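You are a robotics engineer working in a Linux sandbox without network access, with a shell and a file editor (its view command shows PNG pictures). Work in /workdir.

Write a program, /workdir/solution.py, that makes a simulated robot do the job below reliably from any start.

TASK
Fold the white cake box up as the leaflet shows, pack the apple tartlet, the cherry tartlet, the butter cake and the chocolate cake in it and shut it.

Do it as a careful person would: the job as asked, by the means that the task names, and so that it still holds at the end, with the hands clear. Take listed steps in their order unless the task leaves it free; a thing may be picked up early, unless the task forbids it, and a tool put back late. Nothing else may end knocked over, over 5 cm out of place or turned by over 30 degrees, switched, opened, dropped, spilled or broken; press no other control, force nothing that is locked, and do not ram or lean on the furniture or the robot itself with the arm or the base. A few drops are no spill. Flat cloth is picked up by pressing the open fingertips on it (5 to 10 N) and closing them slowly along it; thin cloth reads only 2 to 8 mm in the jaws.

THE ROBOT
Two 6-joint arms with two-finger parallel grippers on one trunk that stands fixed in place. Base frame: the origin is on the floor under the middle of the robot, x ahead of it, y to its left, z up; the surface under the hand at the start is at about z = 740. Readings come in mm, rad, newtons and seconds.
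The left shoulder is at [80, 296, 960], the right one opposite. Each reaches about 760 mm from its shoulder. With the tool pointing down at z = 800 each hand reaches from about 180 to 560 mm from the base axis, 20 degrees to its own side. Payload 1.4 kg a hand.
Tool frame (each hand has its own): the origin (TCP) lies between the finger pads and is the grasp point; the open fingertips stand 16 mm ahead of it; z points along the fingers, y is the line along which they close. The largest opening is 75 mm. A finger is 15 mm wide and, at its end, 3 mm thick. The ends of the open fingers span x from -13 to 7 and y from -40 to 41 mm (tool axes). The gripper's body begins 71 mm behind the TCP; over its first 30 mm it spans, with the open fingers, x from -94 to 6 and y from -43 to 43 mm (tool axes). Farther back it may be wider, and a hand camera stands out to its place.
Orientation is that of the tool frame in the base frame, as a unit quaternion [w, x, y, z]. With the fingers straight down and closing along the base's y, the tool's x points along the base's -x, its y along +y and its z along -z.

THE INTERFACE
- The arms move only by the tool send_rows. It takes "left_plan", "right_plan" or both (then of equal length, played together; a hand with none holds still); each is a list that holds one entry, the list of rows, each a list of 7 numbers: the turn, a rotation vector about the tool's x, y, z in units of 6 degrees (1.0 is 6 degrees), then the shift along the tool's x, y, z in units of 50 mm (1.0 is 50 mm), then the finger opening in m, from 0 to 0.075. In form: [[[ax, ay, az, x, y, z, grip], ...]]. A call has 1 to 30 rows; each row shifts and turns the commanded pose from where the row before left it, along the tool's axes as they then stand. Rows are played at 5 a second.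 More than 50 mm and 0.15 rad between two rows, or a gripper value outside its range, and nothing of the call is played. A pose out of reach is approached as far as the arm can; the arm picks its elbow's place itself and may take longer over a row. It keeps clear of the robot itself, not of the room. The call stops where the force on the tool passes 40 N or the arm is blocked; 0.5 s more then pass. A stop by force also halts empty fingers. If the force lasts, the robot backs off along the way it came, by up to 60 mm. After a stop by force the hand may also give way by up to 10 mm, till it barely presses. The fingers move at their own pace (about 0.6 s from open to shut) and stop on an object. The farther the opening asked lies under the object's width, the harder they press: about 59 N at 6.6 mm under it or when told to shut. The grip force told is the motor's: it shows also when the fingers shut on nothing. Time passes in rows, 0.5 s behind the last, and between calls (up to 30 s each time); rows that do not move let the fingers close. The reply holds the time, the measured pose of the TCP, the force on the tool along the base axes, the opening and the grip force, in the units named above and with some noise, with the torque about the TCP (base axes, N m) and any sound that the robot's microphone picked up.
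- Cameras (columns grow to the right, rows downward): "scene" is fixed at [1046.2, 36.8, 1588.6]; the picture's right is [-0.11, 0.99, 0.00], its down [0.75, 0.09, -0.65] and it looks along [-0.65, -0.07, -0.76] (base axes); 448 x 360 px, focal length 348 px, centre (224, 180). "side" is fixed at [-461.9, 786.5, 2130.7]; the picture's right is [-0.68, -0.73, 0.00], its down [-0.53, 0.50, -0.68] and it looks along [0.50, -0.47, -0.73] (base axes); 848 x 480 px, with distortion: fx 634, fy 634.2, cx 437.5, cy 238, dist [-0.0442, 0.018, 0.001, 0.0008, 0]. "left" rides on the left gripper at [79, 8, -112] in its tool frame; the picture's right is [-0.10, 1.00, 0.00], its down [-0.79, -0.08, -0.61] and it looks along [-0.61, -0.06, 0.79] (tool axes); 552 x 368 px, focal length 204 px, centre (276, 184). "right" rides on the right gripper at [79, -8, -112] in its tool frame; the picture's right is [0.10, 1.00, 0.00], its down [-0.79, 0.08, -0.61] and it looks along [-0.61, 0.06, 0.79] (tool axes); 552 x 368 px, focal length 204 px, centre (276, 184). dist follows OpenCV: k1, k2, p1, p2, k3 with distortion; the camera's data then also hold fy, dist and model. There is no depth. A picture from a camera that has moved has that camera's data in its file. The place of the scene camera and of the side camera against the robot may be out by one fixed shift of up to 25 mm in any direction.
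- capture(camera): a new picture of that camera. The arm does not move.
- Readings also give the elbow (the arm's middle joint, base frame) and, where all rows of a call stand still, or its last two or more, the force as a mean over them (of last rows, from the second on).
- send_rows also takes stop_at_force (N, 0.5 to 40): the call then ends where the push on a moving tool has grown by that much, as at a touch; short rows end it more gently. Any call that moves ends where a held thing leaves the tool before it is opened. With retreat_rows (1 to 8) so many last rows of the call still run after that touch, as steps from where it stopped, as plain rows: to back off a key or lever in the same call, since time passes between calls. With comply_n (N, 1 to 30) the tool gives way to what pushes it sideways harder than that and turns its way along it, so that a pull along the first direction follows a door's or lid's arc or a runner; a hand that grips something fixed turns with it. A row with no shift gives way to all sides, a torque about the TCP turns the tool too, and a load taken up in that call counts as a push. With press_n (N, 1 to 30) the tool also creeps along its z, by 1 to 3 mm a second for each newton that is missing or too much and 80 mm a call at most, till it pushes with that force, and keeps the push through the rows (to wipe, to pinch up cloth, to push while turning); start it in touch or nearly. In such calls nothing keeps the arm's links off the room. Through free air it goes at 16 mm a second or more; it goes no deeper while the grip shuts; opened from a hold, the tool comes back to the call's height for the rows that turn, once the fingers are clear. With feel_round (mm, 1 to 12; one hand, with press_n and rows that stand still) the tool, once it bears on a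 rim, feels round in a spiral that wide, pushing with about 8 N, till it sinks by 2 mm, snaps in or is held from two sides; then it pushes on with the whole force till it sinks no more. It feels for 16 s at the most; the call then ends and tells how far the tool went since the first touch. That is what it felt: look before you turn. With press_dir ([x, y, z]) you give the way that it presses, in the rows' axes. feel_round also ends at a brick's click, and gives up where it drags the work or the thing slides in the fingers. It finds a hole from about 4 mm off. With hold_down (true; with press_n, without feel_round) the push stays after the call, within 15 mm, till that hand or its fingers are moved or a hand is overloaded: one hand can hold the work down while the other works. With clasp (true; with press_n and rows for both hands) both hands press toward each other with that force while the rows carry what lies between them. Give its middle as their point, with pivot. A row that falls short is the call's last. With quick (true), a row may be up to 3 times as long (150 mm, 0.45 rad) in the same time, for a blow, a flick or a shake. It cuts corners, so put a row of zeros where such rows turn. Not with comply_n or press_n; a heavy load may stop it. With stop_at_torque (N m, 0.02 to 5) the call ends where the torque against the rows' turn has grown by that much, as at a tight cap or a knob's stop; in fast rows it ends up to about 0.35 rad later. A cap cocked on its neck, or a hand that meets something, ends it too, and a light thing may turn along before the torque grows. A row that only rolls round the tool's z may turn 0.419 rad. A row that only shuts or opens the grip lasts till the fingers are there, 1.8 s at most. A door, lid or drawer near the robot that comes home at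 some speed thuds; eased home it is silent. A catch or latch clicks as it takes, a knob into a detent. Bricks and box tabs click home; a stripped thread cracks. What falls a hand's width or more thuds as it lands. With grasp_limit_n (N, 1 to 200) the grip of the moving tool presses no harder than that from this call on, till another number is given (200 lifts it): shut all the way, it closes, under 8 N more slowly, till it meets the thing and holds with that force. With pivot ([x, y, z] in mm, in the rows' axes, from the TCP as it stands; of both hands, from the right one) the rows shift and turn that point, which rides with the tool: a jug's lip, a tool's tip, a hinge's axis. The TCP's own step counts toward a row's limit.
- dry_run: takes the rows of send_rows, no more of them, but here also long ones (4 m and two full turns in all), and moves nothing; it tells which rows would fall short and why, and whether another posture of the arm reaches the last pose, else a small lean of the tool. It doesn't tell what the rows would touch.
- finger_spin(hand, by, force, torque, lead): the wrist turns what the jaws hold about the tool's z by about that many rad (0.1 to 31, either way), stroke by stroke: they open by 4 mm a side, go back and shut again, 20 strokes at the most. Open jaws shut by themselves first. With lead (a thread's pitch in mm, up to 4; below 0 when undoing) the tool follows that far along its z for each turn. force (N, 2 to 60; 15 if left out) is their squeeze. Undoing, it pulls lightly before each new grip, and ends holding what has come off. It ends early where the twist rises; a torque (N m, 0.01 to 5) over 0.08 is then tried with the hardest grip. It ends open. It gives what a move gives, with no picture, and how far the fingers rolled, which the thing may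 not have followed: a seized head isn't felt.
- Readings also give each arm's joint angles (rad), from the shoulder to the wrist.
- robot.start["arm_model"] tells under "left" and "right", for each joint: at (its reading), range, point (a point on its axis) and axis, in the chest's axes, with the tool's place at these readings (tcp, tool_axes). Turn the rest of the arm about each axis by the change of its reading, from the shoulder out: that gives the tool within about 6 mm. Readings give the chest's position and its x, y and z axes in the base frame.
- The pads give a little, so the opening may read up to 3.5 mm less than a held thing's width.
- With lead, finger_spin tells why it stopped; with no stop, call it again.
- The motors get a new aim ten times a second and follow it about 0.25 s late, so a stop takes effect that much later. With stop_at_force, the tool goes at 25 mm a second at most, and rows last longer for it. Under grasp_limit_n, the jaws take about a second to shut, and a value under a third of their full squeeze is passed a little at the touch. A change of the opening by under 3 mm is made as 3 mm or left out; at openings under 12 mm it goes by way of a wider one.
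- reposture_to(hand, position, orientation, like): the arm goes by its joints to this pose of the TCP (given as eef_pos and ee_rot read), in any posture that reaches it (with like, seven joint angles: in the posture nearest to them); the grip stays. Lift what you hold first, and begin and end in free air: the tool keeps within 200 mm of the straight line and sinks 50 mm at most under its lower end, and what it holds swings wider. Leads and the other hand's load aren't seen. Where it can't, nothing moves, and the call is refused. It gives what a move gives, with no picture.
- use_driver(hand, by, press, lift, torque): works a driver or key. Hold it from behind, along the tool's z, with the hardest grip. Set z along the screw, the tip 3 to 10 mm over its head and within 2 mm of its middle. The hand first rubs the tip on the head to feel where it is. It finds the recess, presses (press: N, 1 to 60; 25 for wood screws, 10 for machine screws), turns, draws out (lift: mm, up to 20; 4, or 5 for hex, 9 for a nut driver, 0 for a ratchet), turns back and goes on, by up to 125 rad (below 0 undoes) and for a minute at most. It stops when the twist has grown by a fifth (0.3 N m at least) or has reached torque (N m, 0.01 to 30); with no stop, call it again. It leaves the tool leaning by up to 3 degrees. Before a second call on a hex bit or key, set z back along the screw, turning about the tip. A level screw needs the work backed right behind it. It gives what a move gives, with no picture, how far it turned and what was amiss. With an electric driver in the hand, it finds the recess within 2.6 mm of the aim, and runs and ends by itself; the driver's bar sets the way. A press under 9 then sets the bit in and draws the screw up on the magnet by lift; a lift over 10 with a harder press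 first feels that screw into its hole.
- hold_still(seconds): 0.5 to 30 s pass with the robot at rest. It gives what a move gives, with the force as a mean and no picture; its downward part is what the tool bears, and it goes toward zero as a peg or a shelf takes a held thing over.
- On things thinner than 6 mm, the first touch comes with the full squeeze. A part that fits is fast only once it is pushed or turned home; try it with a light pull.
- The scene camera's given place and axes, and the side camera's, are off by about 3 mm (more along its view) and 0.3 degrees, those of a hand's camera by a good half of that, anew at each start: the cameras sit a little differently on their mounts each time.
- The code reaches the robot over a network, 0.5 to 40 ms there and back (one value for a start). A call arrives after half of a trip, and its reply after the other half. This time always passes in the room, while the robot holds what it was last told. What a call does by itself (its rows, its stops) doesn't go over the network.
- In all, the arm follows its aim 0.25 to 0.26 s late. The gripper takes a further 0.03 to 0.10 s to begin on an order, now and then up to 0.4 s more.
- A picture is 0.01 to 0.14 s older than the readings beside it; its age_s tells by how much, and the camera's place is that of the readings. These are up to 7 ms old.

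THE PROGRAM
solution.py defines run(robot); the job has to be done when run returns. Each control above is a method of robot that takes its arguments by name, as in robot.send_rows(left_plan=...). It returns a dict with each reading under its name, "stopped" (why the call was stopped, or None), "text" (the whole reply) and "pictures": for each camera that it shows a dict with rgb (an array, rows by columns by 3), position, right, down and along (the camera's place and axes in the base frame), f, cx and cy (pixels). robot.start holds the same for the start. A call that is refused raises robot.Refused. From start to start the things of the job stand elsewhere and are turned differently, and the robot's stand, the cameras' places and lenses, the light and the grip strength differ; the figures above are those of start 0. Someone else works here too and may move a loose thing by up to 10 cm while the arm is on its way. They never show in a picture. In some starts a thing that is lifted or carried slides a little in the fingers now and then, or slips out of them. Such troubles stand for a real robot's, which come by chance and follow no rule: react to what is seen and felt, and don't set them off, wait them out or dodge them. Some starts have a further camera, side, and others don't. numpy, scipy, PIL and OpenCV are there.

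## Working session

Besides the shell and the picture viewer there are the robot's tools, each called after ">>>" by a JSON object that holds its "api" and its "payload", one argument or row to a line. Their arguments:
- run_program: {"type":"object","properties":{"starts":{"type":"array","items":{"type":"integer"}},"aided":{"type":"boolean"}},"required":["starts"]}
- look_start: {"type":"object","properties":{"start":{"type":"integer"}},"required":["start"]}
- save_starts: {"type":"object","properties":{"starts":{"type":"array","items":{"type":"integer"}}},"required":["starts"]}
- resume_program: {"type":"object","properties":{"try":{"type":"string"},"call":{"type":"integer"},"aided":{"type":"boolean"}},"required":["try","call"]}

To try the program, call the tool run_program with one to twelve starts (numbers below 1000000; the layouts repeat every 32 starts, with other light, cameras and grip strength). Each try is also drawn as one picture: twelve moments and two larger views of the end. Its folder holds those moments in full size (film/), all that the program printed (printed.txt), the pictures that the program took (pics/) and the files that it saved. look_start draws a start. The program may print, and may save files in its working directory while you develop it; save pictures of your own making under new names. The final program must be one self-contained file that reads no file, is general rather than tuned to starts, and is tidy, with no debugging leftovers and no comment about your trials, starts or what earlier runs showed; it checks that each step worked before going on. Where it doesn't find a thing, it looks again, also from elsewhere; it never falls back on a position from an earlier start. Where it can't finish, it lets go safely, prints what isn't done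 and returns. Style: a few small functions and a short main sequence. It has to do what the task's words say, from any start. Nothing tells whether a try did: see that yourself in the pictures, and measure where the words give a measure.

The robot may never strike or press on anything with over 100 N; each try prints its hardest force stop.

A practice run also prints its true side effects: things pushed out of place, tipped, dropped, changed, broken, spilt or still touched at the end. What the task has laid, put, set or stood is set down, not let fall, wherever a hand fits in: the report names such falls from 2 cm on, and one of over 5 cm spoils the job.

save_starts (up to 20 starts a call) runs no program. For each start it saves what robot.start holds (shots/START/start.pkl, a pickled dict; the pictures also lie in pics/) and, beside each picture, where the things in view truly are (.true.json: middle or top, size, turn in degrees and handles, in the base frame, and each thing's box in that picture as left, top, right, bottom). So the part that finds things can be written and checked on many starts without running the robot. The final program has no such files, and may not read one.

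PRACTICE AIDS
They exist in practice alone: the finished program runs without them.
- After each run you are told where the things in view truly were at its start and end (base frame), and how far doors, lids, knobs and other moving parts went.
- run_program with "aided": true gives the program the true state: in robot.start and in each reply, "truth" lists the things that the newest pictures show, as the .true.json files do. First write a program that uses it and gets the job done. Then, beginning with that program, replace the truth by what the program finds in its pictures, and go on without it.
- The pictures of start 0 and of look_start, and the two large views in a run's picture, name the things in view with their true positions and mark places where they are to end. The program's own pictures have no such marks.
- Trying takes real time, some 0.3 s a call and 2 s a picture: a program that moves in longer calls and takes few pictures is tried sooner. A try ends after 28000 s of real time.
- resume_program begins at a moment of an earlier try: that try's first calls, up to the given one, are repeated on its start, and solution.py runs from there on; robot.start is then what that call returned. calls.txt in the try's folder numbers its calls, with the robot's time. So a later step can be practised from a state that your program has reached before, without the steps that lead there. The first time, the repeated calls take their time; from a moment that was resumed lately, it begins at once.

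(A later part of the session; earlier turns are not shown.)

```bash
cd /workdir && cat src/d_vis.py src/e_rig.py
```

```text
def rim(outline, step=4.0):
    """Points along an outline, and its direction at each."""
    corners = np.c_[outline, np.zeros(len(outline))]
    sides = [(a, b, int(np.linalg.norm(b - a) / step)) for a, b in zip(corners, np.roll(corners, -1, 0))]
    return np.array([(a + (b - a) * (k + 0.5) / n, unit(b - a)) for a, b, n in sides for k in range(n)]).swapaxes(0, 1)


RIMS = {name: rim(panel[3]) for name, panel in PANELS.items()}
RIMS['floor'] = np.hstack([RIMS['floor'], *map(rim, SLOTS)])
CAKE_HEIGHT, CELL = 18.0, 4.0
GRID = np.stack(np.meshgrid(np.arange(0, 1100, CELL), np.arange(-760, 760, CELL), [TABLE]), -1)[:, :, 0]


def blueness(rgb):
    return np.log((rgb[..., 2] + 8) / (rgb[..., 0] + 8))


def sample(image, uv, border=cv2.BORDER_REPLICATE):
    return cv2.remap(image, *np.moveaxis(uv, -1, 0).astype(np.float32), cv2.INTER_LINEAR, borderMode=border)


def grown(mask, by):
    """The mask grown by so many pixels, or shrunk if that is below 0."""
    disc = cv2.getStructuringElement(cv2.MORPH_ELLIPSE, (2 * abs(by) + 1,) * 2)
    return (cv2.dilate if by > 0 else cv2.erode)(mask.astype(np.uint8), disc) > 0


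def draw(shape, panels):
    """A mask of polygons, each given as rings in pixels."""
    mask = np.zeros(shape, np.uint8)
    for rings in panels:
        cv2.fillPoly(mask, [np.int32(8 * np.clip(ring, -2e4, 2e4)) for ring in rings], 1, shift=3)
    return mask


def faces(box, state):
    """Both faces and the middle of every panel, as rings of corners."""
    return [[apply(T, np.c_[ring, np.full(len(ring), z)]) for ring in [PANELS[name][3]] + SLOTS * (name == 'floor')]
            for name, T in panel_poses(box, state).items() for z in (-SKIN, 0, SKIN)]


class View:
    """A picture with its camera's pose, sorted by colour into the blue table, the white card, and warm-coloured things."""

    def __init__(self, pic):
        self.pose = pose(pic['position'], square([pic['right'], pic['down'], pic['along']]).T)
        self.focus, self.centre = pic['f'], np.array([pic['cx'], pic['cy']]) - 0.5
        self.rgb = cv2.GaussianBlur(pic['rgb'].astype(np.float32), (0, 0), 0.7)
        self.shape, blue = self.rgb.shape[:2], blueness(self.rgb)
        table = np.median(np.r_[0.4, blue[(blue > 0.2) & (self.rgb[..., 2] > 70)]])
        white = np.median(np.r_[0, blue[(np.abs(blue) < 0.22) & (self.rgb.min(2) > 120)]])
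        self.table, self.warm = (blue > 0.55 * table + 0.45 * white) & (self.rgb[..., 2] > 60), (blue < table - 0.66) & (self.rgb[..., 0] > 70)
        card = (blue < 0.37 * table + 0.63 * white) & (blue > table - 0.75) & (self.rgb.min(2) > 75)
        self.evidence = 1.0 * grown(card, -2) - grown(self.table, -2)

    def pixels(self, points, camera=None):
        """Where points lie in the picture, for the camera's own pose or another."""
        d = apply(inv(self.pose if camera is None else camera), points)
        return self.focus * d[..., :2] / np.maximum(d[..., 2:], 5.0) + self.centre

    def at(self, layer, points=GRID):
        """A layer of the picture as seen at points in the room; 0 outside the picture."""
        return sample(layer.astype(np.float32), np.clip(self.pixels(points), -9, 9e3), cv2.BORDER_CONSTANT)

    def silhouette(self, box, state, camera=None):
        return draw(self.shape, [[self.pixels(ring, camera) for ring in rings] for rings in faces(box, state)])

    def belies(self, camera, state):
        """Whether the bare table runs on unbroken across the box's outline, for a camera at that pose in the box's frame."""
        poses, bare = panel_poses(inv(camera), state), 0
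        for name, P, out in self.outline(camera, state):
            across = self.pixels(apply(poses[name], P), np.eye(4))[:, None] + out[:, None] * np.arange(-7, 6)[:, None]
            even = np.ptp(np.log(sample(self.rgb, across) + 8), axis=1).max(1) < 0.2
            bare += np.sum(even & (sample(np.float32(self.table), across).min(1) > 0.5))
        return bare > 9

    def telling(self, box, state, loose, camera):
        """How well a picture from that pose would show the loose panels move."""
        shapes = ([self.silhouette(box, {**state, name: state.get(name, 0) + by}, camera) for by in (-4, 4)] for name in loose)
        return np.mean([np.sqrt(np.sum(a != b)) for a, b in shapes])

    def search(self, place, state, within):
        """The places within a distance of this one where the box's shape fits the picture best, the best first."""
        evidence, eye, found = self.at(self.evidence), self.pose[:3, 3], []
        cast = lambda P: (eye + (P - eye) * (eye[2] - TABLE) / np.maximum(eye[2] - P[:, 2:], 20))[:, :2]
        for yaw in range(-180, 180, 4):
            shape = draw((201, 201), [[(cast(ring) - place[:2]) / CELL + 100 for ring in rings] for rings in faces(on_table(*place[:2], yaw), state)[1::3]]) > 0
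            inner, outer = shape & ~grown(shape, -6), grown(shape, 4) & ~shape
            fit = cv2.filter2D(evidence, -1, sum(k * part / (1 + part.sum()) for k, part in ((1, shape), (1, inner), (-2, outer))), borderType=cv2.BORDER_CONSTANT)
            fit -= 9 * (np.linalg.norm(GRID[..., :2] - place[:2], axis=-1) > within)
            found.append((fit.max(), *GRID.reshape(-1, 3)[fit.argmax(), :2], yaw))
        peaks = [f for k, f in enumerate(found) if f[0] >= max(found[(k + d) % len(found)][0] for d in range(-5, 6))]
        yield from (np.array(f[1:]) for f in sorted(peaks, reverse=True)[:2])

    def cakes(self, around):
        """The warm-coloured cylinders of a cake's size whose tops are near a point and at its height: how sure they are, how much green they have, and their places."""
        steps = np.arange(-100, 101) * 1.5
        grid, near = around + np.stack(np.meshgrid(steps, steps, [0]), -1)[:, :, 0], steps[80:121] + 1j * steps[80:121, None]
        ring, disc = np.exp(2j * np.angle(near) - (np.abs(near) - 24.5) ** 2 / 4), np.abs(near) < 21
        over = lambda layer, kernel: cv2.filter2D(np.float32(layer), -1, kernel, borderType=cv2.BORDER_CONSTANT)

        def edged(depth, arc):
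            light = np.log(self.at(self.rgb, grid - depth * Z) + 12)
            slope = (cv2.Sobel(light, -1, 1, 0) + 1j * cv2.Sobel(light, -1, 0, 1)) ** 2
            edge = slope.sum(2) / (np.abs(slope).sum(2) + 0.3)
            return sum(over(part(edge), part(arc) / np.abs(arc).sum()) for part in (np.real, np.imag))

        foot = ring * (np.real(near * complex(*(self.pose[:2, 3] - around[:2])).conjugate()) >= 0)
        fit, rgb = 0.68 * edged(0, ring) + 0.32 * edged(CAKE_HEIGHT, foot), self.at(self.rgb, grid)
        warm, green = (over(layer, disc / disc.sum()) for layer in (rgb[..., 0] > 1.2 * rgb[..., 2], rgb[..., 1]))
        peaks = (fit > 0.36) & (warm > 0.6) & (fit == cv2.dilate(fit, np.ones((25, 25))))
        return list(zip(fit[peaks], green[peaks], grid[peaks]))

    def outline(self, camera, state):
        """The points of the panels' rims that lie on the box's silhouette: panel, places in it, outward directions in the picture."""
        mask, found = 255 * self.silhouette(np.eye(4), state, camera), []
        for (name, T), face in itertools.product(panel_poses(np.eye(4), state).items(), (SKIN * Z, -SKIN * Z)):
            (P, along), C = RIMS[name], inv(T) @ camera
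            uv, ahead, inward, behind = (self.pixels(P + face + d, C) for d in (0, along, np.cross(Z, along), -2 * face))
            out = (ahead - uv)[:, ::-1] * (1, -1) / (np.linalg.norm(ahead - uv, axis=1)[:, None] + 1e-9)
            out *= np.sign(np.sum(out * (uv - inward), 1))[:, None]
            ok = (apply(inv(C), P)[:, 2] > 30) & np.all((uv > 4) & (uv + 5 < self.shape[::-1]), 1) & (np.sum(out * (uv - behind), 1) >= 0)
            ok &= sample(mask, (uv + 2.2 * out)[None])[0] < 60
            if ok.any():
                found.append((name, P[ok] + face, out[ok]))
        return found

    def edges(self, uv, out, reach):
        """How far out from each point the best step from card to table lies, and whether there is one."""
        steps = np.arange(-reach - 3, reach + 3.01, 0.5)
        rgb = sample(self.rgb, uv[:, None] + out[:, None] * steps[:, None])
        inner, outer, slope = rgb[:, :-12], rgb[:, 12:], rgb[:, 5:-7, 0] - rgb[:, 7:-5, 0]
        ok = (blueness(outer) - blueness(inner) > 0.15) & (inner[..., 0] > np.maximum(1.15 * outer[..., 0], 60))
        ok &= (outer[..., 2] > 0.25 * inner[..., 2]) & (inner[..., 2] > 0.75 * inner[..., 0])
        score = ok * slope * (1 - 0.5 * (steps[6:-6] / reach) ** 2)
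        i, k = np.arange(len(uv)), np.clip(score.argmax(1), 1, score.shape[1] - 2)
        a, b, c = (slope[i, k + d] for d in (-1, 0, 1))
        return steps[6 + k] + np.clip(0.25 * (a - c) / np.minimum(a - 2 * b + c, -1e-3), -0.5, 0.5), score[i, k] > 6

    def fit(self, camera, cover, state, free, reaches):
        """Lay the model's outline on the picture's. Given are the camera's pose in the box's frame with its covariance, and
        the spreads of the angles to be measured. Returns the camera's nudge, its covariance, the new state and spreads, or None."""
        prior = np.diag(np.r_[np.zeros(6), 1 / np.square(list(free.values()))])
        prior[:6, :6] = np.linalg.inv(cover)
        guess = lambda x: (nudge(camera, x), {**state, **{name: state.get(name, 0) + by for name, by in zip(free, x[6:])}})

        def where(x):
            C, angles = guess(x)
            poses = panel_poses(inv(C), angles)
            return self.pixels(np.vstack([apply(poses[name], P) for name, P, _ in points]), np.eye(4))

        x = np.zeros(len(prior))
        for reach in reaches:
            points = self.outline(*guess(x))
            if not points:
                return None
            out, uv, dx = np.vstack([p[2] for p in points]), where(x), 0 * x
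            off, seen = self.edges(uv, out, reach)
            J = np.stack([np.sum((where(x + 0.05 * e) - uv) * out, 1) / 0.05 for e in np.eye(len(x))], 1)
            for k in range(8):
                weight = 0.5 * seen / (1 + ((off - J @ dx) / max(0.6, reach / (2 + k))) ** 2)
                H = (J.T * weight) @ J + prior
                dx = np.linalg.solve(H, (J.T * weight) @ off - prior @ x)
            x = x + dx
        good = np.sum(seen & (np.abs(off - J @ dx) < 1.2))
        self.stats = good, seen.sum(), len(seen)
        if good >= max(30, 0.7 * seen.sum(), 0.15 * len(seen)):
            cover = np.linalg.inv(H)
            return x[:6], cover[:6, :6], guess(x)[1], dict(zip(free, np.sqrt(np.diag(cover)[6:]).clip(1.2)))


def likeliest(views, box, state, loose):
    """The state with the loose panels at the angles that explain the pictures best, and how well. Panels that hang together are varied together."""
    worth = lambda s: sum(view.evidence[view.silhouette(box, s) > 0].sum() - 3 * sum(abs(s.get(n, 0) - state.get(n, 0)) for n in loose) for view in views)
    best = state
    for names, step in [(pair, 10) for pair in zip(loose, loose[1:])] + [([name], 3) for name in loose]:
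        best = max([best] + [{**best, **dict(zip(names, angles))} for angles in itertools.product(*(range(-40 * ('ear' in name), 111, step) for name in names))], key=worth)
    return best, worth(best)
NO_PUSH = np.zeros(3)
TOP = block(np.eye(4), (100, -2000, 600), (2000, 2000, TABLE))
AMPLE = 20.0
NEAR, FAR = (12, 8, 5, 3, 3), (24, 16, 10, 6, 4, 3)


class Rig:
    """Both arms, what is known of the box and of the things round it, and moves that keep clear of them."""

    def __init__(self, robot):
        self.robot = robot
        self.arms = [Arm(robot.start, name) for name in SIGN]
        self.place, self.angles, self.doubt = np.array([420.0, 0, 0]), {}, {}
        self.eyes = {arm: self.view(arm, robot.start) for arm in self.arms}
        self.table, self.tall, self.low = None, [], []
        self.cover = np.diag(np.r_[99, 99, 30, Arm.SPREAD, Arm.SPREAD] ** 2)
        self.holder, self.clicks, self.tries, self.lost = None, 0, 0, True
        self.random = np.random.default_rng(0)

    @property
    def box(self):
        return on_table(*self.place)

    def other(self, arm):
        return self.arms[arm is self.arms[0]]

    def inland(self, point):
        """How far a point is in from the table's edge."""
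        return cv2.pointPolygonTest(self.table, point[:2], True)

    def scene(self, without=(), box=None, **angles):
        """The box's panels as blocks, with some creases at other angles."""
        blocks = panel_blocks(self.box if box is None else box, {**self.angles, **angles})
        return blocks, blocks[[name not in without for name in BRICK_NAMES]]

    def margin(self, arm, q, width, scene, others=NO_LOAD, T=None):
        """How freely the arm stands at q, in mm; below 0 it cannot stand there."""
        fingers, hand, links, hull = arm.balls(q, width, T)
        things = [*STAND, *self.tall, *self.low]
        own = np.linalg.norm(hand[..., None, :3] - links[..., None, 4:, :3], axis=-1) - hand[..., 3:] - links[..., None, 4:, 3]
        return np.min([2.5 * arm.slack(q), room(hull[..., len(JAWS):, :], [TOP, *things, *scene[0]]) - 5, room(fingers, things) - 3,
                       4 * room(fingers, scene[1]), 4 * ((fingers[..., 2] - fingers[..., 3]).min(-1) - TABLE + 7),
                       own.min((-1, -2)) + 10, room(hull, STAND) - 10, apart(hull, others) - 15], 0)

    def body(self, arm, q=None):
        """The balls of an arm, both where it stands and where it is sent, or else at q."""
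        return arm.balls(np.array([arm.aim, arm.beyond] if q is None else q), 0)[3].reshape(-1, 4)

    def swept(self, option):
        """The balls of an option's arm at all its stations: where they are, and where they are sent to make their push."""
        arm, _, stations = option[:3]
        qs = arm.joints(np.array([station[0] for station in stations]))
        sent = [q + arm.give(q, station[3]) if station[3:] else q for q, station in zip(qs, stations)]
        return self.body(arm, np.array([qs, sent])).reshape(2, -1, 4)

    def ranked(self, options, others=NO_LOAD, least=0):
        """Those options (arm, cost, [(pose, opening, scene, perhaps a push)], details) that have the least margin asked, with their scores, the best first.
        After failed tries the scores are partly drawn by lot, so that another way gets its turn."""
        options, groups = list(options), collections.defaultdict(list)
        margins = np.full(len(options), AMPLE)
        for k, (arm, _, stations, *_) in enumerate(options):
            for T, width, scene, *push in stations[-1:] + stations[:-1]:
                groups[arm, width, id(scene)].append((k, T, push[0] if push else NO_PUSH, scene))
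        for (arm, width, _), group in groups.items():
            if alive := [member[:3] for member in group if margins[member[0]] >= least]:
                ks, T, pushes = map(np.array, zip(*alive))
                q = arm.joints(T)
                margin = 2.5 * arm.slack(q)
                if (within := margin >= least).any():
                    margin[within] = self.margin(arm, q[within], width, group[0][3], others, T[within])
                if (within := (margin >= least) & pushes.any(1)).any():
                    sent = arm.balls(q[within] + arm.give(q[within], pushes[within]), 0)[3]
                    margin[within] = np.minimum(margin[within], 3 * (room(sent, STAND) - 14))
                np.minimum.at(margins, ks, margin)
        return sorted(((margin - option[1] - 4 * self.tries * self.random.random(), option) for margin, option in zip(margins, options) if margin >= least), key=lambda pair: -pair[0])

    def hear(self, reply):
        self.clicks += str(reply.get('heard')).count('click')
        for arm in self.arms:
            arm.hear(reply)

    def wait(self, seconds):
        self.hear(self.robot.hold_still(seconds=seconds))

    def play(self, plans, **options):
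        """Run each arm in plans through its steps (joint angles, opening, push); tell whether all were played."""
        while all(plans.values()):
            sent, rows = {arm: [(arm.sent, arm.aim)] for arm in plans}, {arm: [] for arm in plans}
            for arm, steps in plans.items():
                for step in steps[:30]:
                    rows[arm].append(arm.row(*step))
                    sent[arm].append((arm.sent, arm.aim))
            self.reply = self.robot.send_rows(**{arm.name + '_plan': [rows[arm]] for arm in plans}, **options)
            self.hear(self.reply)
            short = re.search(r'row (\d+).*short by ([\d.]+) mm', ' '.join(str(self.reply[key]) for key in self.reply if 'out of reach' in key))
            done = 30
            if self.reply['stopped']:
                log('STOP', self.reply['stopped'])
                for arm in plans:
                    arm.rebase()
                slid = re.search(r'row (\d+).*left the tool', self.reply['stopped'])
                if slid and len(arm.load):
                    arm.load = NO_LOAD
                    return False
                if not slid:
                    return False
                done = int(slid[1]) - 1
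            elif short:
                log('SHORT', short[0])
                for arm in plans:
                    (before, arm.aim), (after, _) = sent[arm][int(short[1]) - 1:][:2]
                    step = gap(before, after)
                    arm.sent = nudge(before, step * max(0, 1 - float(short[2]) / (np.linalg.norm(step[:3]) + 0.1)))
                return False
            plans = {arm: steps[done:] for arm, steps in plans.items()}
        return True

    def together(self, moves, **options):
        """Move each arm in moves through its (poses, openings, pushes)."""
        plans = {arm: list(zip(arm.joints(np.array(poses)), np.broadcast_to(arm.grip if grip is None else grip, len(poses)), np.broadcast_to(push, (len(poses), 3))))
                 for arm, (poses, grip, push) in moves.items()}
        if not self.play(plans, **options):
            raise Trouble('an arm was stopped')

    def move(self, arm, poses, grip=None, push=NO_PUSH, **options):
        self.together({arm: (poses, grip, push)}, **options)

    def go(self, arm, T, grip=None, push=NO_PUSH, step=15.0, **options):
        self.move(arm, line(arm.true(arm.aim), T, step), grip, push, **options)

    def route(self, arm, goal, width):
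        """Joint angles along a free way to the goal: straight if possible, else by way of higher places."""
        scene, others, ends = self.scene(), self.body(self.other(arm)), np.array([arm.aim, goal])
        places, leeway = arm.true(ends)[:, :3, 3], np.minimum(self.margin(arm, ends, width, scene, others), 15) - 2

        def leg(a, b):
            n = int(max(np.abs(b - a).max() / 0.12, np.abs(b - a)[:5].sum() / 0.16, np.abs(b - a)[:3].sum() / 0.075)) + 1
            return np.r_[np.linspace(a, b, n + 1)[1:], [b]]

        def via(q, reach):
            T = pose(self.random.normal([-0.2 * reach, 0, reach], reach / 3)) @ arm.true(q)
            return arm.joints(nudge(T, np.r_[0, 0, 0, self.random.normal(0, reach / 8, 3)]))

        for attempt in range(300):
            a, b = (via(q, self.random.uniform(40, 90 + attempt % 150 * 3)) for q in ends)
            stops = np.array([arm.aim, *([], [b], [a], [a, b])[min(attempt, 3)], goal])
            if arm.slack(stops[1:-1]).min(initial=9) > 3:
                qs = np.vstack([leg(*pair) for pair in zip(stops, stops[1:])])
                wanted = np.minimum((leeway + 0.2 * cdist(arm.true(qs)[:, :3, 3], places)).min(1), 2.5 * arm.slack(qs) - 0.1)
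                if np.all(self.margin(arm, qs, width, scene, others) >= np.minimum(wanted, 35 if attempt < 150 else 10)):
                    return qs
        raise Trouble(f'no free way for the {arm.name} arm')

    def travel(self, arm, T, grip=None):
        grip = arm.grip if grip is None else grip
        if not self.play({arm: [(q, grip, NO_PUSH) for q in self.route(arm, arm.joints(T), grip)]}):
            raise Trouble(f'the {arm.name} arm was stopped on its way')
        if arm.settle():
            log('RESYNC', arm.name, np.degrees(arm.q - arm.aim))
            self.play({arm: [(arm.aim, grip, NO_PUSH)] * 2})

    def park(self, arm):
        home = tool_at([270, -300 * SIGN[arm.name], TABLE + 190], DOWN)
        if np.abs(arm.joints(home) - arm.aim).max() > 0.05:
            self.travel(arm, home)

    def make_room(self, arm):
        """Park an arm; if the other is in its way, that one first."""
        try:
            self.park(arm)
        except Trouble:
            self.park(self.other(arm))
            self.park(arm)

    def clear(self):
        for arm in self.arms:
            self.make_room(arm)

    def view(self, arm, reply):
        """A view from a hand's camera, placed where that truly is."""
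        view = View(reply['pictures'][arm.name]); self.last = view
        view.arm, view.mount, view.pic = arm, inv(arm.read) @ view.pose, reply['pictures'][arm.name]
        arm.errors[25:] = 0
        view.pose = nudge(arm.true() @ view.mount, arm.errors[19:25])
        return view

    def snap(self, arm):
        reply = self.robot.capture(camera=arm.name)
        self.truth = reply.get('truth')
        return self.view(arm, reply)

    def expect(self, angles, doubt):
        """Take creases to stand at these angles, give or take so many degrees."""
        self.angles = {**self.angles, **angles}
        self.doubt.update(dict.fromkeys(angles, doubt))

    def match(self, view, place, drift, reaches):
        """Fit the box to a view, and learn from that where the box, its panels and the arm are. Tells whether it fitted."""
        arm, n, cover = view.arm, len(Arm.SPREAD), self.cover.copy()
        own = np.arange(n) + 3 + n * self.arms.index(arm)
        cover[own[25:]] = cover[:, own[25:]] = 0
        cover[own[25:], own[25:]] = Arm.SPREAD[25:] ** 2
        cover[:3, :3] += np.diag(np.square([drift[0], drift[0], drift[1]]))
        camera = lambda x: inv(on_table(*x[:3])) @ nudge(arm.true(x=x[own]) @ view.mount, x[own[19:25]])
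        x = np.r_[place, self.arms[0].errors, self.arms[1].errors]
        C, J = camera(x), np.zeros((6, len(x)))
        for i in (0, 1, 2, *own):
            J[:, i] = gap(C, camera(x + 0.01 * (np.arange(len(x)) == i))) / 0.01
        S = J @ cover @ J.T
        fit = view.fit(C, S, self.angles, self.doubt, reaches)
        record(self, view, C, S, self.doubt, fit)
        if not fit or view.belies(nudge(C, fit[0]), fit[2]):
            return False
        shift, spread, self.angles, self.doubt = fit
        K = cover @ J.T @ np.linalg.inv(S)
        x += K @ shift
        x += K @ gap(camera(x), nudge(C, shift))
        self.cover = cover - K @ (S - spread) @ K.T
        self.place, self.arms[0].errors, self.arms[1].errors = x[:3], x[3:3 + n], x[3 + n:]
        view.pose = self.box @ camera(x)
        return True

    def look(self, arm, drift=(0.5, 0.2)):
        """Check the box from where the hand is. It may have moved by about so many mm and degrees."""
        view = self.snap(arm)
        if not self.match(view, self.place, drift, NEAR) and view.belies(inv(self.box) @ view.pose, self.angles) and self.tries < 4:
            raise Trouble('the box is not as expected')

    def search(self, arm, loose, earlier):
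        """Find the box wherever it is in the hand's picture, and, with the earlier views, how its loose panels stand.
        A new place has to explain the pictures better than the known one."""
        view, angles, known, least = self.snap(arm), self.angles, self.table is not None, -np.inf
        self.doubt.update({name: min(8, 3 * self.doubt[name]) if earlier else 8 for name in loose})
        for place in itertools.chain([self.place] * known, view.search(self.place, angles, 170 if known else 400)):
            self.angles, worth = likeliest([*earlier, view], on_table(*place), angles, loose)
            least, drift = (worth, (5, 2)) if place is self.place else (least, (60, 15))
            if worth >= least and self.match(view, place, drift, FAR):
                return view
        self.angles = angles
```

```bash
cd /workdir && cat src/f_find.py src/g_plan.py src/k_main.py dev/main.py tools/b2.sh
```

```text
def viewing(rig, arm, target, distance, yaw):
    """Ways to look at a point from that far, with the hand turned by about yaw from the way to its base."""
    sight, scene = turn(Y, -14) @ Z, rig.scene()
    for lean, more, extra in itertools.product(range(0, 51, 10), (0, -20, 20), (0, 50, 100)):
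        R = arm.leaning(target, lean, yaw + more)
        yield arm, lean / 5 + abs(more) / 10 + extra / 20, [(tool_at(target, R, HAND[0, :3] + (distance + extra) * sight), 75, scene)]


def face(rig, arm, target, distance, yaw=0):
    """Turn a hand's camera on a point of the table, if there is a way."""
    best = rig.ranked(viewing(rig, arm, np.r_[target[:2], TABLE], distance, yaw), rig.body(rig.other(arm)))
    if best:
        rig.travel(arm, best[0][1][2][0][0], 75)
    return bool(best)


def sight(rig, arm, loose, earlier):
    """A view of the whole box. If the box is not found, the hand looks from other places."""
    for shift, yaw in (((0, 0), 0), ((0, 0), 40), ((0, 160), -20), ((0, -160), 20), ((120, 0), -40)):
        view = face(rig, arm, rig.place[:2] + shift, 320, yaw) and rig.search(arm, loose, earlier)
        if view:
            return view
    raise Trouble('the box is not to be seen')


def inspect(rig, *loose):
    """Measure panels from where they stand out best against the table, till the first of them is known well."""
    middle, options, views = apply(rig.box, [0, np.mean([np.mean(PANELS[name][3], 0)[1] for name in loose]) / 2, 0]), [], []
    for arm, x, y in itertools.product(rig.arms, (-90, 0, 90), (-90, 0, 90)):
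        eye = rig.eyes[arm]
        for _, (_, _, ((T, *_),)) in rig.ranked(viewing(rig, arm, middle + (x, y, 0), 220, 0), least=5)[:1]:
            options.append((eye.telling(rig.box, rig.angles, loose, T @ eye.mount), arm, T))
    for _ in range(3):
        _, arm, T = max(options, key=lambda option: option[0])
        log('  inspect', arm.name, max(o[0] for o in options))
        rig.make_room(rig.other(arm))
        rig.travel(arm, T, 75)
        views += filter(None, [rig.search(arm, loose, views)])
        if views and rig.doubt[loose[0]] < 2.5:
            return
        options = [option for option in options if np.linalg.norm((option[2] - T)[:, 3]) > 110] or options
    raise Trouble(f'the {loose[0]} is not to be seen')


def chart(rig, views):
    """Map the table and what stands on it: that is wherever no view shows the table, but for the box. What is hidden now stays on the map."""
    cells = lambda points: (points[:, :2] - GRID[0, 0, :2]) / CELL
    free = sum(view.at(grown(grown(view.table, -1), 1)) for view in views) > 0.5
    free |= grown(draw(free.shape, [[cells(rings[0])] for rings in faces(rig.box, rig.angles)]), 2)
    outlines = lambda mask: [np.float32(CELL * ring[:, 0] + GRID[0, 0, :2]) for ring in cv2.findContours(np.uint8(mask), cv2.RETR_EXTERNAL, cv2.CHAIN_APPROX_SIMPLE)[0]]
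    first = rig.table is None
    if first:
        rig.table = cv2.convexHull(max(outlines(grown(free, -4)), key=cv2.contourArea))[:, 0]
    taken = draw(free.shape, [[cells(rig.table)]]) & ~free
    warm = sum(view.at(view.warm) for view in views) > 0.5
    before, rig.low = rig.low, []
    for ring in outlines(grown(grown(taken, -4), 4)):
        centre, size, yaw = cv2.minAreaRect(ring)
        if np.prod(size) < 5e4 and rig.inland(centre) > 30 and warm[draw(free.shape, [[cells(ring)]]) > 0].mean() > 0.2:
            rig.low.append(block(on_table(*centre, yaw), np.r_[size, 0] / -2 - (3, 3, 0), np.r_[size, 56] / 2 + (3, 3, 0)))
        elif first and np.prod(size) > 2e4:
            corners = cv2.approxPolyDP(ring, 12, True)[:, 0]
            walls = [block(on_table(*a, np.degrees(np.arctan2(*(b - a)[::-1]))), (0, -5, 0), (np.linalg.norm(b - a), 5, 300)) for a, b in zip(corners, np.roll(corners, -1, 0))]
            rig.tall += [wall for wall in walls if room(np.array([[350, y, TABLE, 0] for y in (-150, 0, 150)]), wall) < 450]
    hidden = np.c_[GRID[grown(taken, -2)], np.zeros(grown(taken, -2).sum())][:, None] + [0, 0, 14, 0]
    rig.low += [low for low in before if np.sum((room(hidden, low) < 0) & (room(hidden, rig.low) > 0)) * CELL ** 2 > 1.5 * low[0, 4] * low[1, 4]]


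def survey(rig, loose=()):
    """Find the box and chart the table. The first time, more views also teach how the arms differ from their readings."""
    rig.clear()
    views, loose = [], () if rig.table is None else loose
    for arm in rig.arms:
        views.append(sight(rig, arm, loose, views))
        beside = (470, -320 * SIGN[arm.name])
        for target, distance, yaw in [(rig.place, 220, 55), (rig.place, 220, -55)] * (rig.table is None) + [(beside, 340, 0)]:
            if face(rig, arm, target, distance, yaw):
                views.append(rig.snap(arm))
                rig.match(views[-1], rig.place, (0.5, 0.2), FAR if rig.table is None else NEAR)
        rig.park(arm)
        views.append(rig.snap(arm))
    chart(rig, views)
    rig.lost = False
    note_views(rig, views)


def spot_cakes(rig):
    """Look into the box and at the low things, if need be from more sides. Returns the cakes' tops: those on the left first, and there the lighter."""
    found, places = [], [np.r_[rig.place[:2], TABLE + 21]] + [np.r_[-b[:, 3] @ b[:, :2], TABLE + 26] for b in rig.low]
    elsewhere = [np.array([x, y, TABLE + 26]) for y in (330, -330) for x in (350, 550)]
    for yaw, more in ((0, []), (60, elsewhere), (-60, [])):
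        for place in places + more:
            arm = rig.arms[int(place[1] > 0)]
            rig.make_room(rig.other(arm))
            if face(rig, arm, place, 250, yaw):
                found += rig.snap(arm).cakes(place); note_cake(rig, rig.last, place)
        cakes = []
        for sure, green, top in sorted(found, key=lambda cake: -cake[0]):
            if sure > 0.43 and all(np.linalg.norm(top - other) > 42 for *_, other in cakes):
                cakes.append((top[1] < rig.place[1], -green, top))
        log('cakes seen', *[(round(float(f[0]), 2), f[2][:2].round()) for f in found])
        if len(cakes) >= 4:
            return [top for *_, top in sorted(cakes[:4], key=lambda cake: cake[:2])]
        places += [top for *_, top in cakes if cdist([top], places).min() > 70]
    raise Trouble('not all four cakes are to be seen')




STRADDLE = 34.0
KEEPS = 0.59  # The part of its greatest bend that a crease keeps.
DOUBLE = 'front', 'top', 'inner', 'right front ear', 'left front ear'


def facing(normal, along, lean, flip):
    """A tool orientation that closes along normal and points along the other direction, leaned round normal."""
    y = flip * unit(normal)
    z = turn(unit(normal), lean) @ unit(along - y * (y @ along))
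    return np.c_[np.cross(y, z), y, z]


def first(ranking):
    return ranking[0][1] if ranking else None


def steer(rig, arm, rows, **options):
    """Play rows of a pose and a push, both in the box's frame, and perhaps an opening."""
    poses, pushes, *widths = zip(*rows)
    rig.move(arm, [rig.box @ T for T in poses], *widths, push=np.array(pushes) @ rig.box[:3, :3].T, **options)


def pressing(rig, spots, force, option):
    """Ways for the other hand's shut fingers to hold the box down on the table at one of the spots, well away from what the option raises."""
    arm, blocks = rig.other(option[0]), np.unique(np.vstack([station[2][0] for station in option[2][::2]]), axis=0)
    wide, now = blocks.copy(), rig.scene()
    wide[np.abs(wide[:, 2, 2]) < 0.97, :, 4] += 7
    scene, places = (blocks, wide), apply(rig.box, np.c_[spots, np.full(len(spots), 3)])
    turns = [(lean, arm.leaning(places.mean(0), lean, yaw, way)) for lean, step in ((0, 45), (20, 45), (35, 45), (44, 15))
             for way in (0, -35, 35, -75, 75)[:1 + lean] for yaw in range(-90, 91, step)]
    leans, poses = map(np.array, zip(*((lean, tool_at(place + 5 * abs(R[2, 0]) * Z, R)) for place in places for lean, R in turns)))
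    for lean, T, able in zip(leans, poses, np.minimum(force, arm.strength(arm.joints(poses), -Z))):
        if able > 0.75 * force and rig.inland(apply(T, TIP)) > 8:
            yield arm, np.interp(lean, (0, 35, 44), (0, 1.75, 6)) + force - able, [(pose(45 * Z) @ T, 0, now), (pose(6 * Z) @ T, 0, scene, -able * Z)], inv(rig.box) @ T, able


def best_pair(rig, options, holds, least, misfit=lambda option, hold: 0):
    """The best option for one hand that leaves room for one of the holds of the other, and that hold."""
    best, top, known, swept = None, -np.inf, {}, {}
    for score, option in rig.ranked(options, least=least)[:16]:
        arm, own = option[0], rig.swept(option)
        if arm not in known:
            known[arm] = rig.ranked((hold for hold in holds(option) if hold[0] is not arm), least=least)
        for other, hold in known[arm]:
            bound, cost = min(score, other - option[1]) - misfit(option, hold), option[1] + hold[1] + misfit(option, hold)
            if bound > top + 1:
                if id(hold) not in swept:
                    swept[id(hold)] = rig.swept(hold)
                balls, sent = swept[id(hold)]
                margin = apart(balls, own[0]) - 15
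                if margin >= least and min(bound, margin - cost) > top and apart(sent, own[1]) > 18:
                    best, top = (option, hold), min(bound, margin - cost)
    return best


def let_go(rig):
    """Lift the hand that holds the box down."""
    arm, rig.holder = rig.holder, None
    if arm:
        rig.go(arm, arm.true(arm.aim))
        rig.go(arm, pose(45 * Z) @ arm.true(arm.aim))


def held_down(rig, what, ways, spots, force, wishes, states=(), crease=NO_PUSH):
    """Pick one of the ways to do a step, and let the other hand hold the box down at one of the spots.
    A push square to a crease would turn the box unless the hold is in line with it."""
    holds = functools.partial(pressing, rig, spots, force)
    misfit = lambda *pair: abs(np.subtract(*(apply(way[2][-1][0], TIP) for way in pair)) @ rig.box[:3, :3] @ crease) / 6
    option, (holder, _, _, G, force) = arrange(rig, what, lambda least: best_pair(rig, ways(), holds, least, misfit), wishes, states)
    rig.make_room(option[0])
    rig.travel(holder, pose(45 * Z) @ rig.box @ G, 0)
    rig.look(holder)
    rig.holder = holder
    steer(rig, holder, [(pose(up * Z) @ G, NO_PUSH) for up in (35, 25, 16, 9, 4, 1, 0)] + [(G, -part * force * Z) for part in (0.1, 0.25, 0.45, 0.65, 0.85, 1)])
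    return option


def pinching(rig, panel, spots, leans, states, now=None, width=STRADDLE):
    """Ways to pinch a panel and follow it through the states. Shutting the fingers twists it to the first of them."""
    now, words = now or rig.angles, panel.split()
    ahead, parts = abs(states[0].get(panel, 0) - now.get(panel, 0)), DOUBLE if panel == 'front' else [panel]
    mirror = [SIGN.get(words[0], 1), -1 if 'front' in words else 1, 1]
    picks = [states[k] for k in np.unique(np.linspace(0, len(states) - 1, 6).astype(int))]
    frames = [(panel_poses(rig.box, state)[panel], rig.scene(parts, **state)) for state in picks]
    now, scene = panel_poses(rig.box, now)[panel], rig.scene(parts, **now)
    square_on, width = np.cross(PANELS[panel][2], Z), width + 0.5 * ahead
    for spot, lean, flip in itertools.product(spots, leans, (1, -1)):
        spot = np.r_[spot, 0][:3] * mirror
        G = tool_at(spot, facing(Z, square_on, lean, flip))
        T = tool_at(apply(now, spot), (frames[0][0] @ G)[:3, :3])
        stations = [(backed(T, by), width, scene) for by in (45, 0)] + [(P @ G, 3, scene) for P, scene in frames]
        for arm in rig.arms:
            yield arm, ahead / 8, stations, panel, G, states


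def pinch(rig, grasp, look=True):
    """Come up to a panel, look where it is, and shut the fingers on it."""
    arm, _, stations, panel, G, states = grasp
    rig.travel(arm, *stations[0][:2])
    if look:
        rig.look(arm)
    spot = apply(panel_poses(rig.box, rig.angles)[panel] @ G, TIP)
    twisted = {**rig.angles, panel: max(rig.angles.get(panel, 0), states[0].get(panel, 0))}
    end = panel_poses(rig.box, twisted)[panel] @ G
    T = tool_at(spot, end[:3, :3])
    shut = line(T, end, 6)
    rig.move(arm, line(arm.true(arm.aim), backed(T, 35)) + line(backed(T, 35), T, 8))
    rig.move(arm, shut + shut[-1:] * 3, np.r_[np.linspace(arm.grip, 14, len(shut)), 0, 0, 0]); peek(rig, 'pinched', arm)
    if arm.width < 1:
        raise Trouble(f'missed the {panel}')
    rig.angles, arm.bite = twisted, inv(panel_poses(rig.box, twisted)[panel]) @ arm.true()


def follow(rig, grasp, *stops, push=NO_PUSH, helper=None):
    """Take the pinched panel through the stops. A push given as a number is square to the lid."""
    states = sweep(rig.angles, *stops)
    frames = [panel_poses(rig.box, state) for state in states]
    push = np.array([push * F['lid'][:3, 2] for F in frames]) if np.isscalar(push) else push
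    rig.together({way[0]: ([F[way[3]] @ way[4] for F in frames], None, force) for way, force in ((grasp, push), (helper, -0.5 * push - 2 * Z)) if way})
    rig.angles = states[-1]


def carried(rig, grasp):
    """Update the box's place and pitch from where the hand that pinches it has got to."""
    arm, _, _, panel, _, _ = grasp
    poses = panel_poses(rig.box, rig.angles)
    floor = arm.true() @ inv(arm.bite) @ inv(poses[panel]) @ poses['floor']
    yaw = np.degrees(np.arctan2(floor[1, 0], floor[0, 0]))
    rig.place = np.r_[(apply(floor, -74 * Y) + turn(Z, yaw) @ (74 * Y))[:2], rig.place[2] + wrap(yaw - rig.place[2])]
    pitched = {'pitch': np.degrees(np.arcsin(floor[2, 1]))} if rig.angles.get('pitch') else {}
    rig.angles = {name: a for name, a in rig.angles.items() if name not in MOVES} | pitched


def release(rig, arm, width=STRADDLE, **options):
    T = arm.true(arm.aim)
    rig.move(arm, [T] * 2 + line(T, backed(T, 45)), width, **options)


PLACES = np.array(list(itertools.product(range(280, 561, 20), range(-200, 201, 25), range(-180, 180, 10))), float)


def stretched(places):
    """Places (x, y, yaw) as points that lie as far apart as the box has to move between them."""
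    x, y, yaw = np.transpose(places)
    return np.c_[x, y, 130 * np.cos(np.radians(yaw)), 130 * np.sin(np.radians(yaw))]


def contour(state):
    """Points along the rims of all panels, as balls in the box's frame."""
    points = np.vstack([apply(T, RIMS[name][0][::3]) for name, T in panel_poses(np.eye(4), state).items()])
    return np.c_[points, np.zeros(len(points))]


def free(rig, places, least):
    """At which places the blank lies well on the table and clear of the things round it. Near its own place it may be as close to them as now."""
    balls, things, places = contour(rig.angles), [*STAND, *rig.tall, *rig.low], np.r_[[rig.place], places]
    gaps = np.array([min(room(moved(on_table(*place), balls), things), rig.inland(place) - 45) for place in places])
    return (gaps > np.minimum(least, gaps[0] - 2 + 0.1 * cdist(stretched(places), stretched(places[:1]))[:, 0]))[1:]


def handles(rig):
    return [side for side in SIDES if rig.angles.get(side, 0) > 60]


def way_to(rig, wishes, good):
    """A chain of free places back to the box's own from one that is good, if there is one near those wished for or their mirror images."""
    places = PLACES if handles(rig) else np.unique(PLACES * (1, 1, 0), axis=0) + (0, 0, rig.place[2])
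    places = np.r_[[rig.place], places[free(rig, places, 12)]]
    points, wishes = stretched(places), stretched(wishes + [(x, -y, -180 - yaw) for x, y, yaw in wishes])
    far, before = dijkstra(KDTree(points).sparse_distance_matrix(KDTree(points), 42), indices=0, return_predecessors=True)
    order = np.argsort(0.15 * far + cdist(points, wishes, 'seuclidean', V=(1, 3, 1, 1)).min(1))
    try:
        for k in [k for k in order if 0 < far[k] < np.inf][:400]:
            rig.place = places[k]
            if good():
                return places[list(itertools.takewhile(bool, itertools.accumulate(before, lambda k, _: before[k], initial=k)))]
    finally:
        rig.place = places[0]
    return []


def shifted(rig, place):
    dx, dy = (inv(rig.box) @ on_table(*place))[:2, 3]
    return {'dx': dx, 'dy': dy, 'spin': wrap(place[2] - rig.place[2])}


def dragging(rig, states):
    """Ways to take a side along through the states and to let it go."""
    for side in handles(rig):
        for arm, cost, stations, *rest in pinching(rig, side, [(116, y) for y in (-35, 0, 35)], range(-40, 41, 10), states):
            yield arm, cost, stations + [(backed(stations[-1][0], 35), *stations[-1][1:])], *rest


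def drag(rig, grasp, goal):
    pinch(rig, grasp)
    follow(rig, grasp, shifted(rig, goal))
    carried(rig, grasp)
    release(rig, grasp[0])
    rig.look(grasp[0], (4, 2)); peek(rig, 'moved', grasp[0])


def sliding(rig, states):
    """Ways for the open fingertips to lie on the middle of the flat blank while it goes through the states."""
    ends, scene = [apply(panel_poses(rig.box, state)['floor'], [0, 40, SKIN]) for state in (states[0], states[-1])], rig.scene(PANELS)
    for arm, lean, yaw in itertools.product(rig.arms, (0, 10, 20, 30, 40), (0, -30, 30)):
        R = arm.leaning(ends[0], lean, yaw, yaw)
        yield arm, lean / 10, [(tool_at(end + (up + 5 * abs(R[2, 0])) * Z, R), 70, scene) for end in ends for up in (45, 0)]


def slide(rig, option, goal):
    arm, _, ((above, *_), (start, *_), (away, *_), (end, *_)) = option
    rig.travel(arm, above, 70)
    rig.look(arm)
    rig.go(arm, start, step=7)
    rig.move(arm, [start] * 4, push=np.outer((3, 6, 10, 14), -Z))
    rig.go(arm, end, push=5 * unit((end - start)[:3, 3]) - 14 * Z, step=5); peek(rig, 'slid', arm)
    rig.go(arm, end)
    rig.go(arm, away)
    rig.place = goal
    sight(rig, arm, (), [])


def shift(rig, chain):
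    """Move the box straight to the first place of the chain that it can be brought to. Returns the places before that."""
    ways, move = (dragging, drag) if handles(rig) else (sliding, slide)
    for n, goal in enumerate(chain):
        states = sweep(rig.angles, shifted(rig, goal))
        between = np.linspace(rig.place, np.r_[goal[:2], rig.place[2] + states[-1]['spin']], len(states))
        if (n + 1 == len(chain) or free(rig, between, 6).all()) and (way := first(rig.ranked(ways(rig, states)))):
            log('plan move', rig.place.round(), goal)
            rig.make_room(rig.other(way[0]))
            move(rig, way, goal)
            return chain[:n]
    raise Trouble('no way to move the box')


def arrange(rig, what, plan, wishes, states=()):
    """The plan for a step, after moving the box if there is none where it is now, or no room for the states that it goes through.
    A plan is asked for with the least margin that it must have."""
    swept = np.vstack([NO_LOAD] + [contour({**rig.angles, **state}) for state in states[::3]])
    roomy = lambda least: room(moved(rig.box, swept[swept[:, 2] > 20]), [*STAND, *rig.tall]) > 10 + 2 * least
    for now, there in ((0, 2), (-2, 4), (-3, 0), (-4, -2), (-6, -2)):
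        if found := roomy(now) and plan(now):
            log('plan', what, *[(o[0].name, round(o[1], 1)) for o in ([found] if isinstance(found[0], Arm) else found) if len(o) > 3])
            return found
        chain = way_to(rig, wishes, lambda: roomy(there) and plan(there))
        while len(chain):
            chain = shift(rig, chain)
    raise Trouble(f'no way to {what}')


RAISED, UPRIGHT = 5.5, 76
# The steps in the leaflet's order: what to do, to which part, and how far that part has got when it is done.
STEPS = [*((pry, side, RAISED) for side in SIDES), *((bend, side, UPRIGHT) for side in SIDES),
         *((tuck, f'{hand} {end} ear', UPRIGHT) for hand in SIGN for end in ('front', 'back')),
         (tip_forward, 'front', 12), (close_front, 'tabs', 2),
         *((pry, wing, RAISED) for wing in WINGS), *((bend, wing, UPRIGHT) for wing in WINGS),
         (fold_flap, 'flap', 20), (pack, 'cakes', 4), (shut, 'lid', 172)]
LOOSE = {**{side: [side, *ears] for side, ears in CHILDREN.items()}, 'tabs': CHAIN, 'flap': LID[:3], 'cakes': (), 'lid': LID[:3]}


def withdraw(rig):
    """Let go of everything without harm; a cake goes back where it came from."""
    for arm in sorted(rig.arms, key=lambda arm: arm is rig.holder):
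        with contextlib.suppress(Trouble):
            if len(arm.load):
                carry(rig, arm, pose(54 * Z) @ arm.source)
                set_down(rig, arm, arm.source)
            elif arm.true()[2, 3] < TABLE + 170:
                release(rig, arm, min(75, arm.width + 24), grasp_limit_n=200)
    rig.holder, rig.lost, rig.angles = None, True, {name: a for name, a in rig.angles.items() if name not in MOVES}


def undone(rig, step):
    _, part, enough = step
    return rig.angles.get(part, 0) + rig.angles.get('back', 0) * (part == 'lid') < enough


def achieve(rig, step):
    """Try a step till it has worked, and tell whether it has. After trouble everything is looked at afresh,
    and an earlier step on the same panels that turns out to be undone is done again first."""
    before = STEPS[:STEPS.index(step)]
    loose, others = (list(LOOSE.get(part, [part])) for _, part, _ in (step, *(before or [step])[-1:]))
    for rig.tries in range(7):
        try:
            if rig.lost:
                survey(rig, loose + [name for name in others if rig.tries > 2 and name not in loose])
            if undone(rig, step):
                action, part, _ = next((first for first in before if first[1] in loose and undone(rig, first)), step)
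                log('STEP', action.__name__, part, rig.reply.get('t', '')); save(rig, f'{rig.robot.calls:03d}')
                action(rig, part)
            if not undone(rig, step):
                return True
            log('TROUBLE', 'only', rig.angles.get(step[1], 0))
        except Trouble as trouble:
            log('TROUBLE', trouble)
            withdraw(rig)
    return False


def work(rig, steps):
    left = list(itertools.dropwhile(lambda step: achieve(rig, step), steps))
    with contextlib.suppress(Trouble):
        rig.clear()
    for action, part, _ in left:
        print('Not done:', action.__name__.replace('_', ' '), part)


def run(robot):
    work(Rig(robot), STEPS)
def run(robot):
    work(Rig(Count(robot)), STEPS)
#!/bin/bash
cd /workdir; cat src/[a-k]_*.py src/dbg.py "$@" > solution.py; python3 -c "import solution"
```

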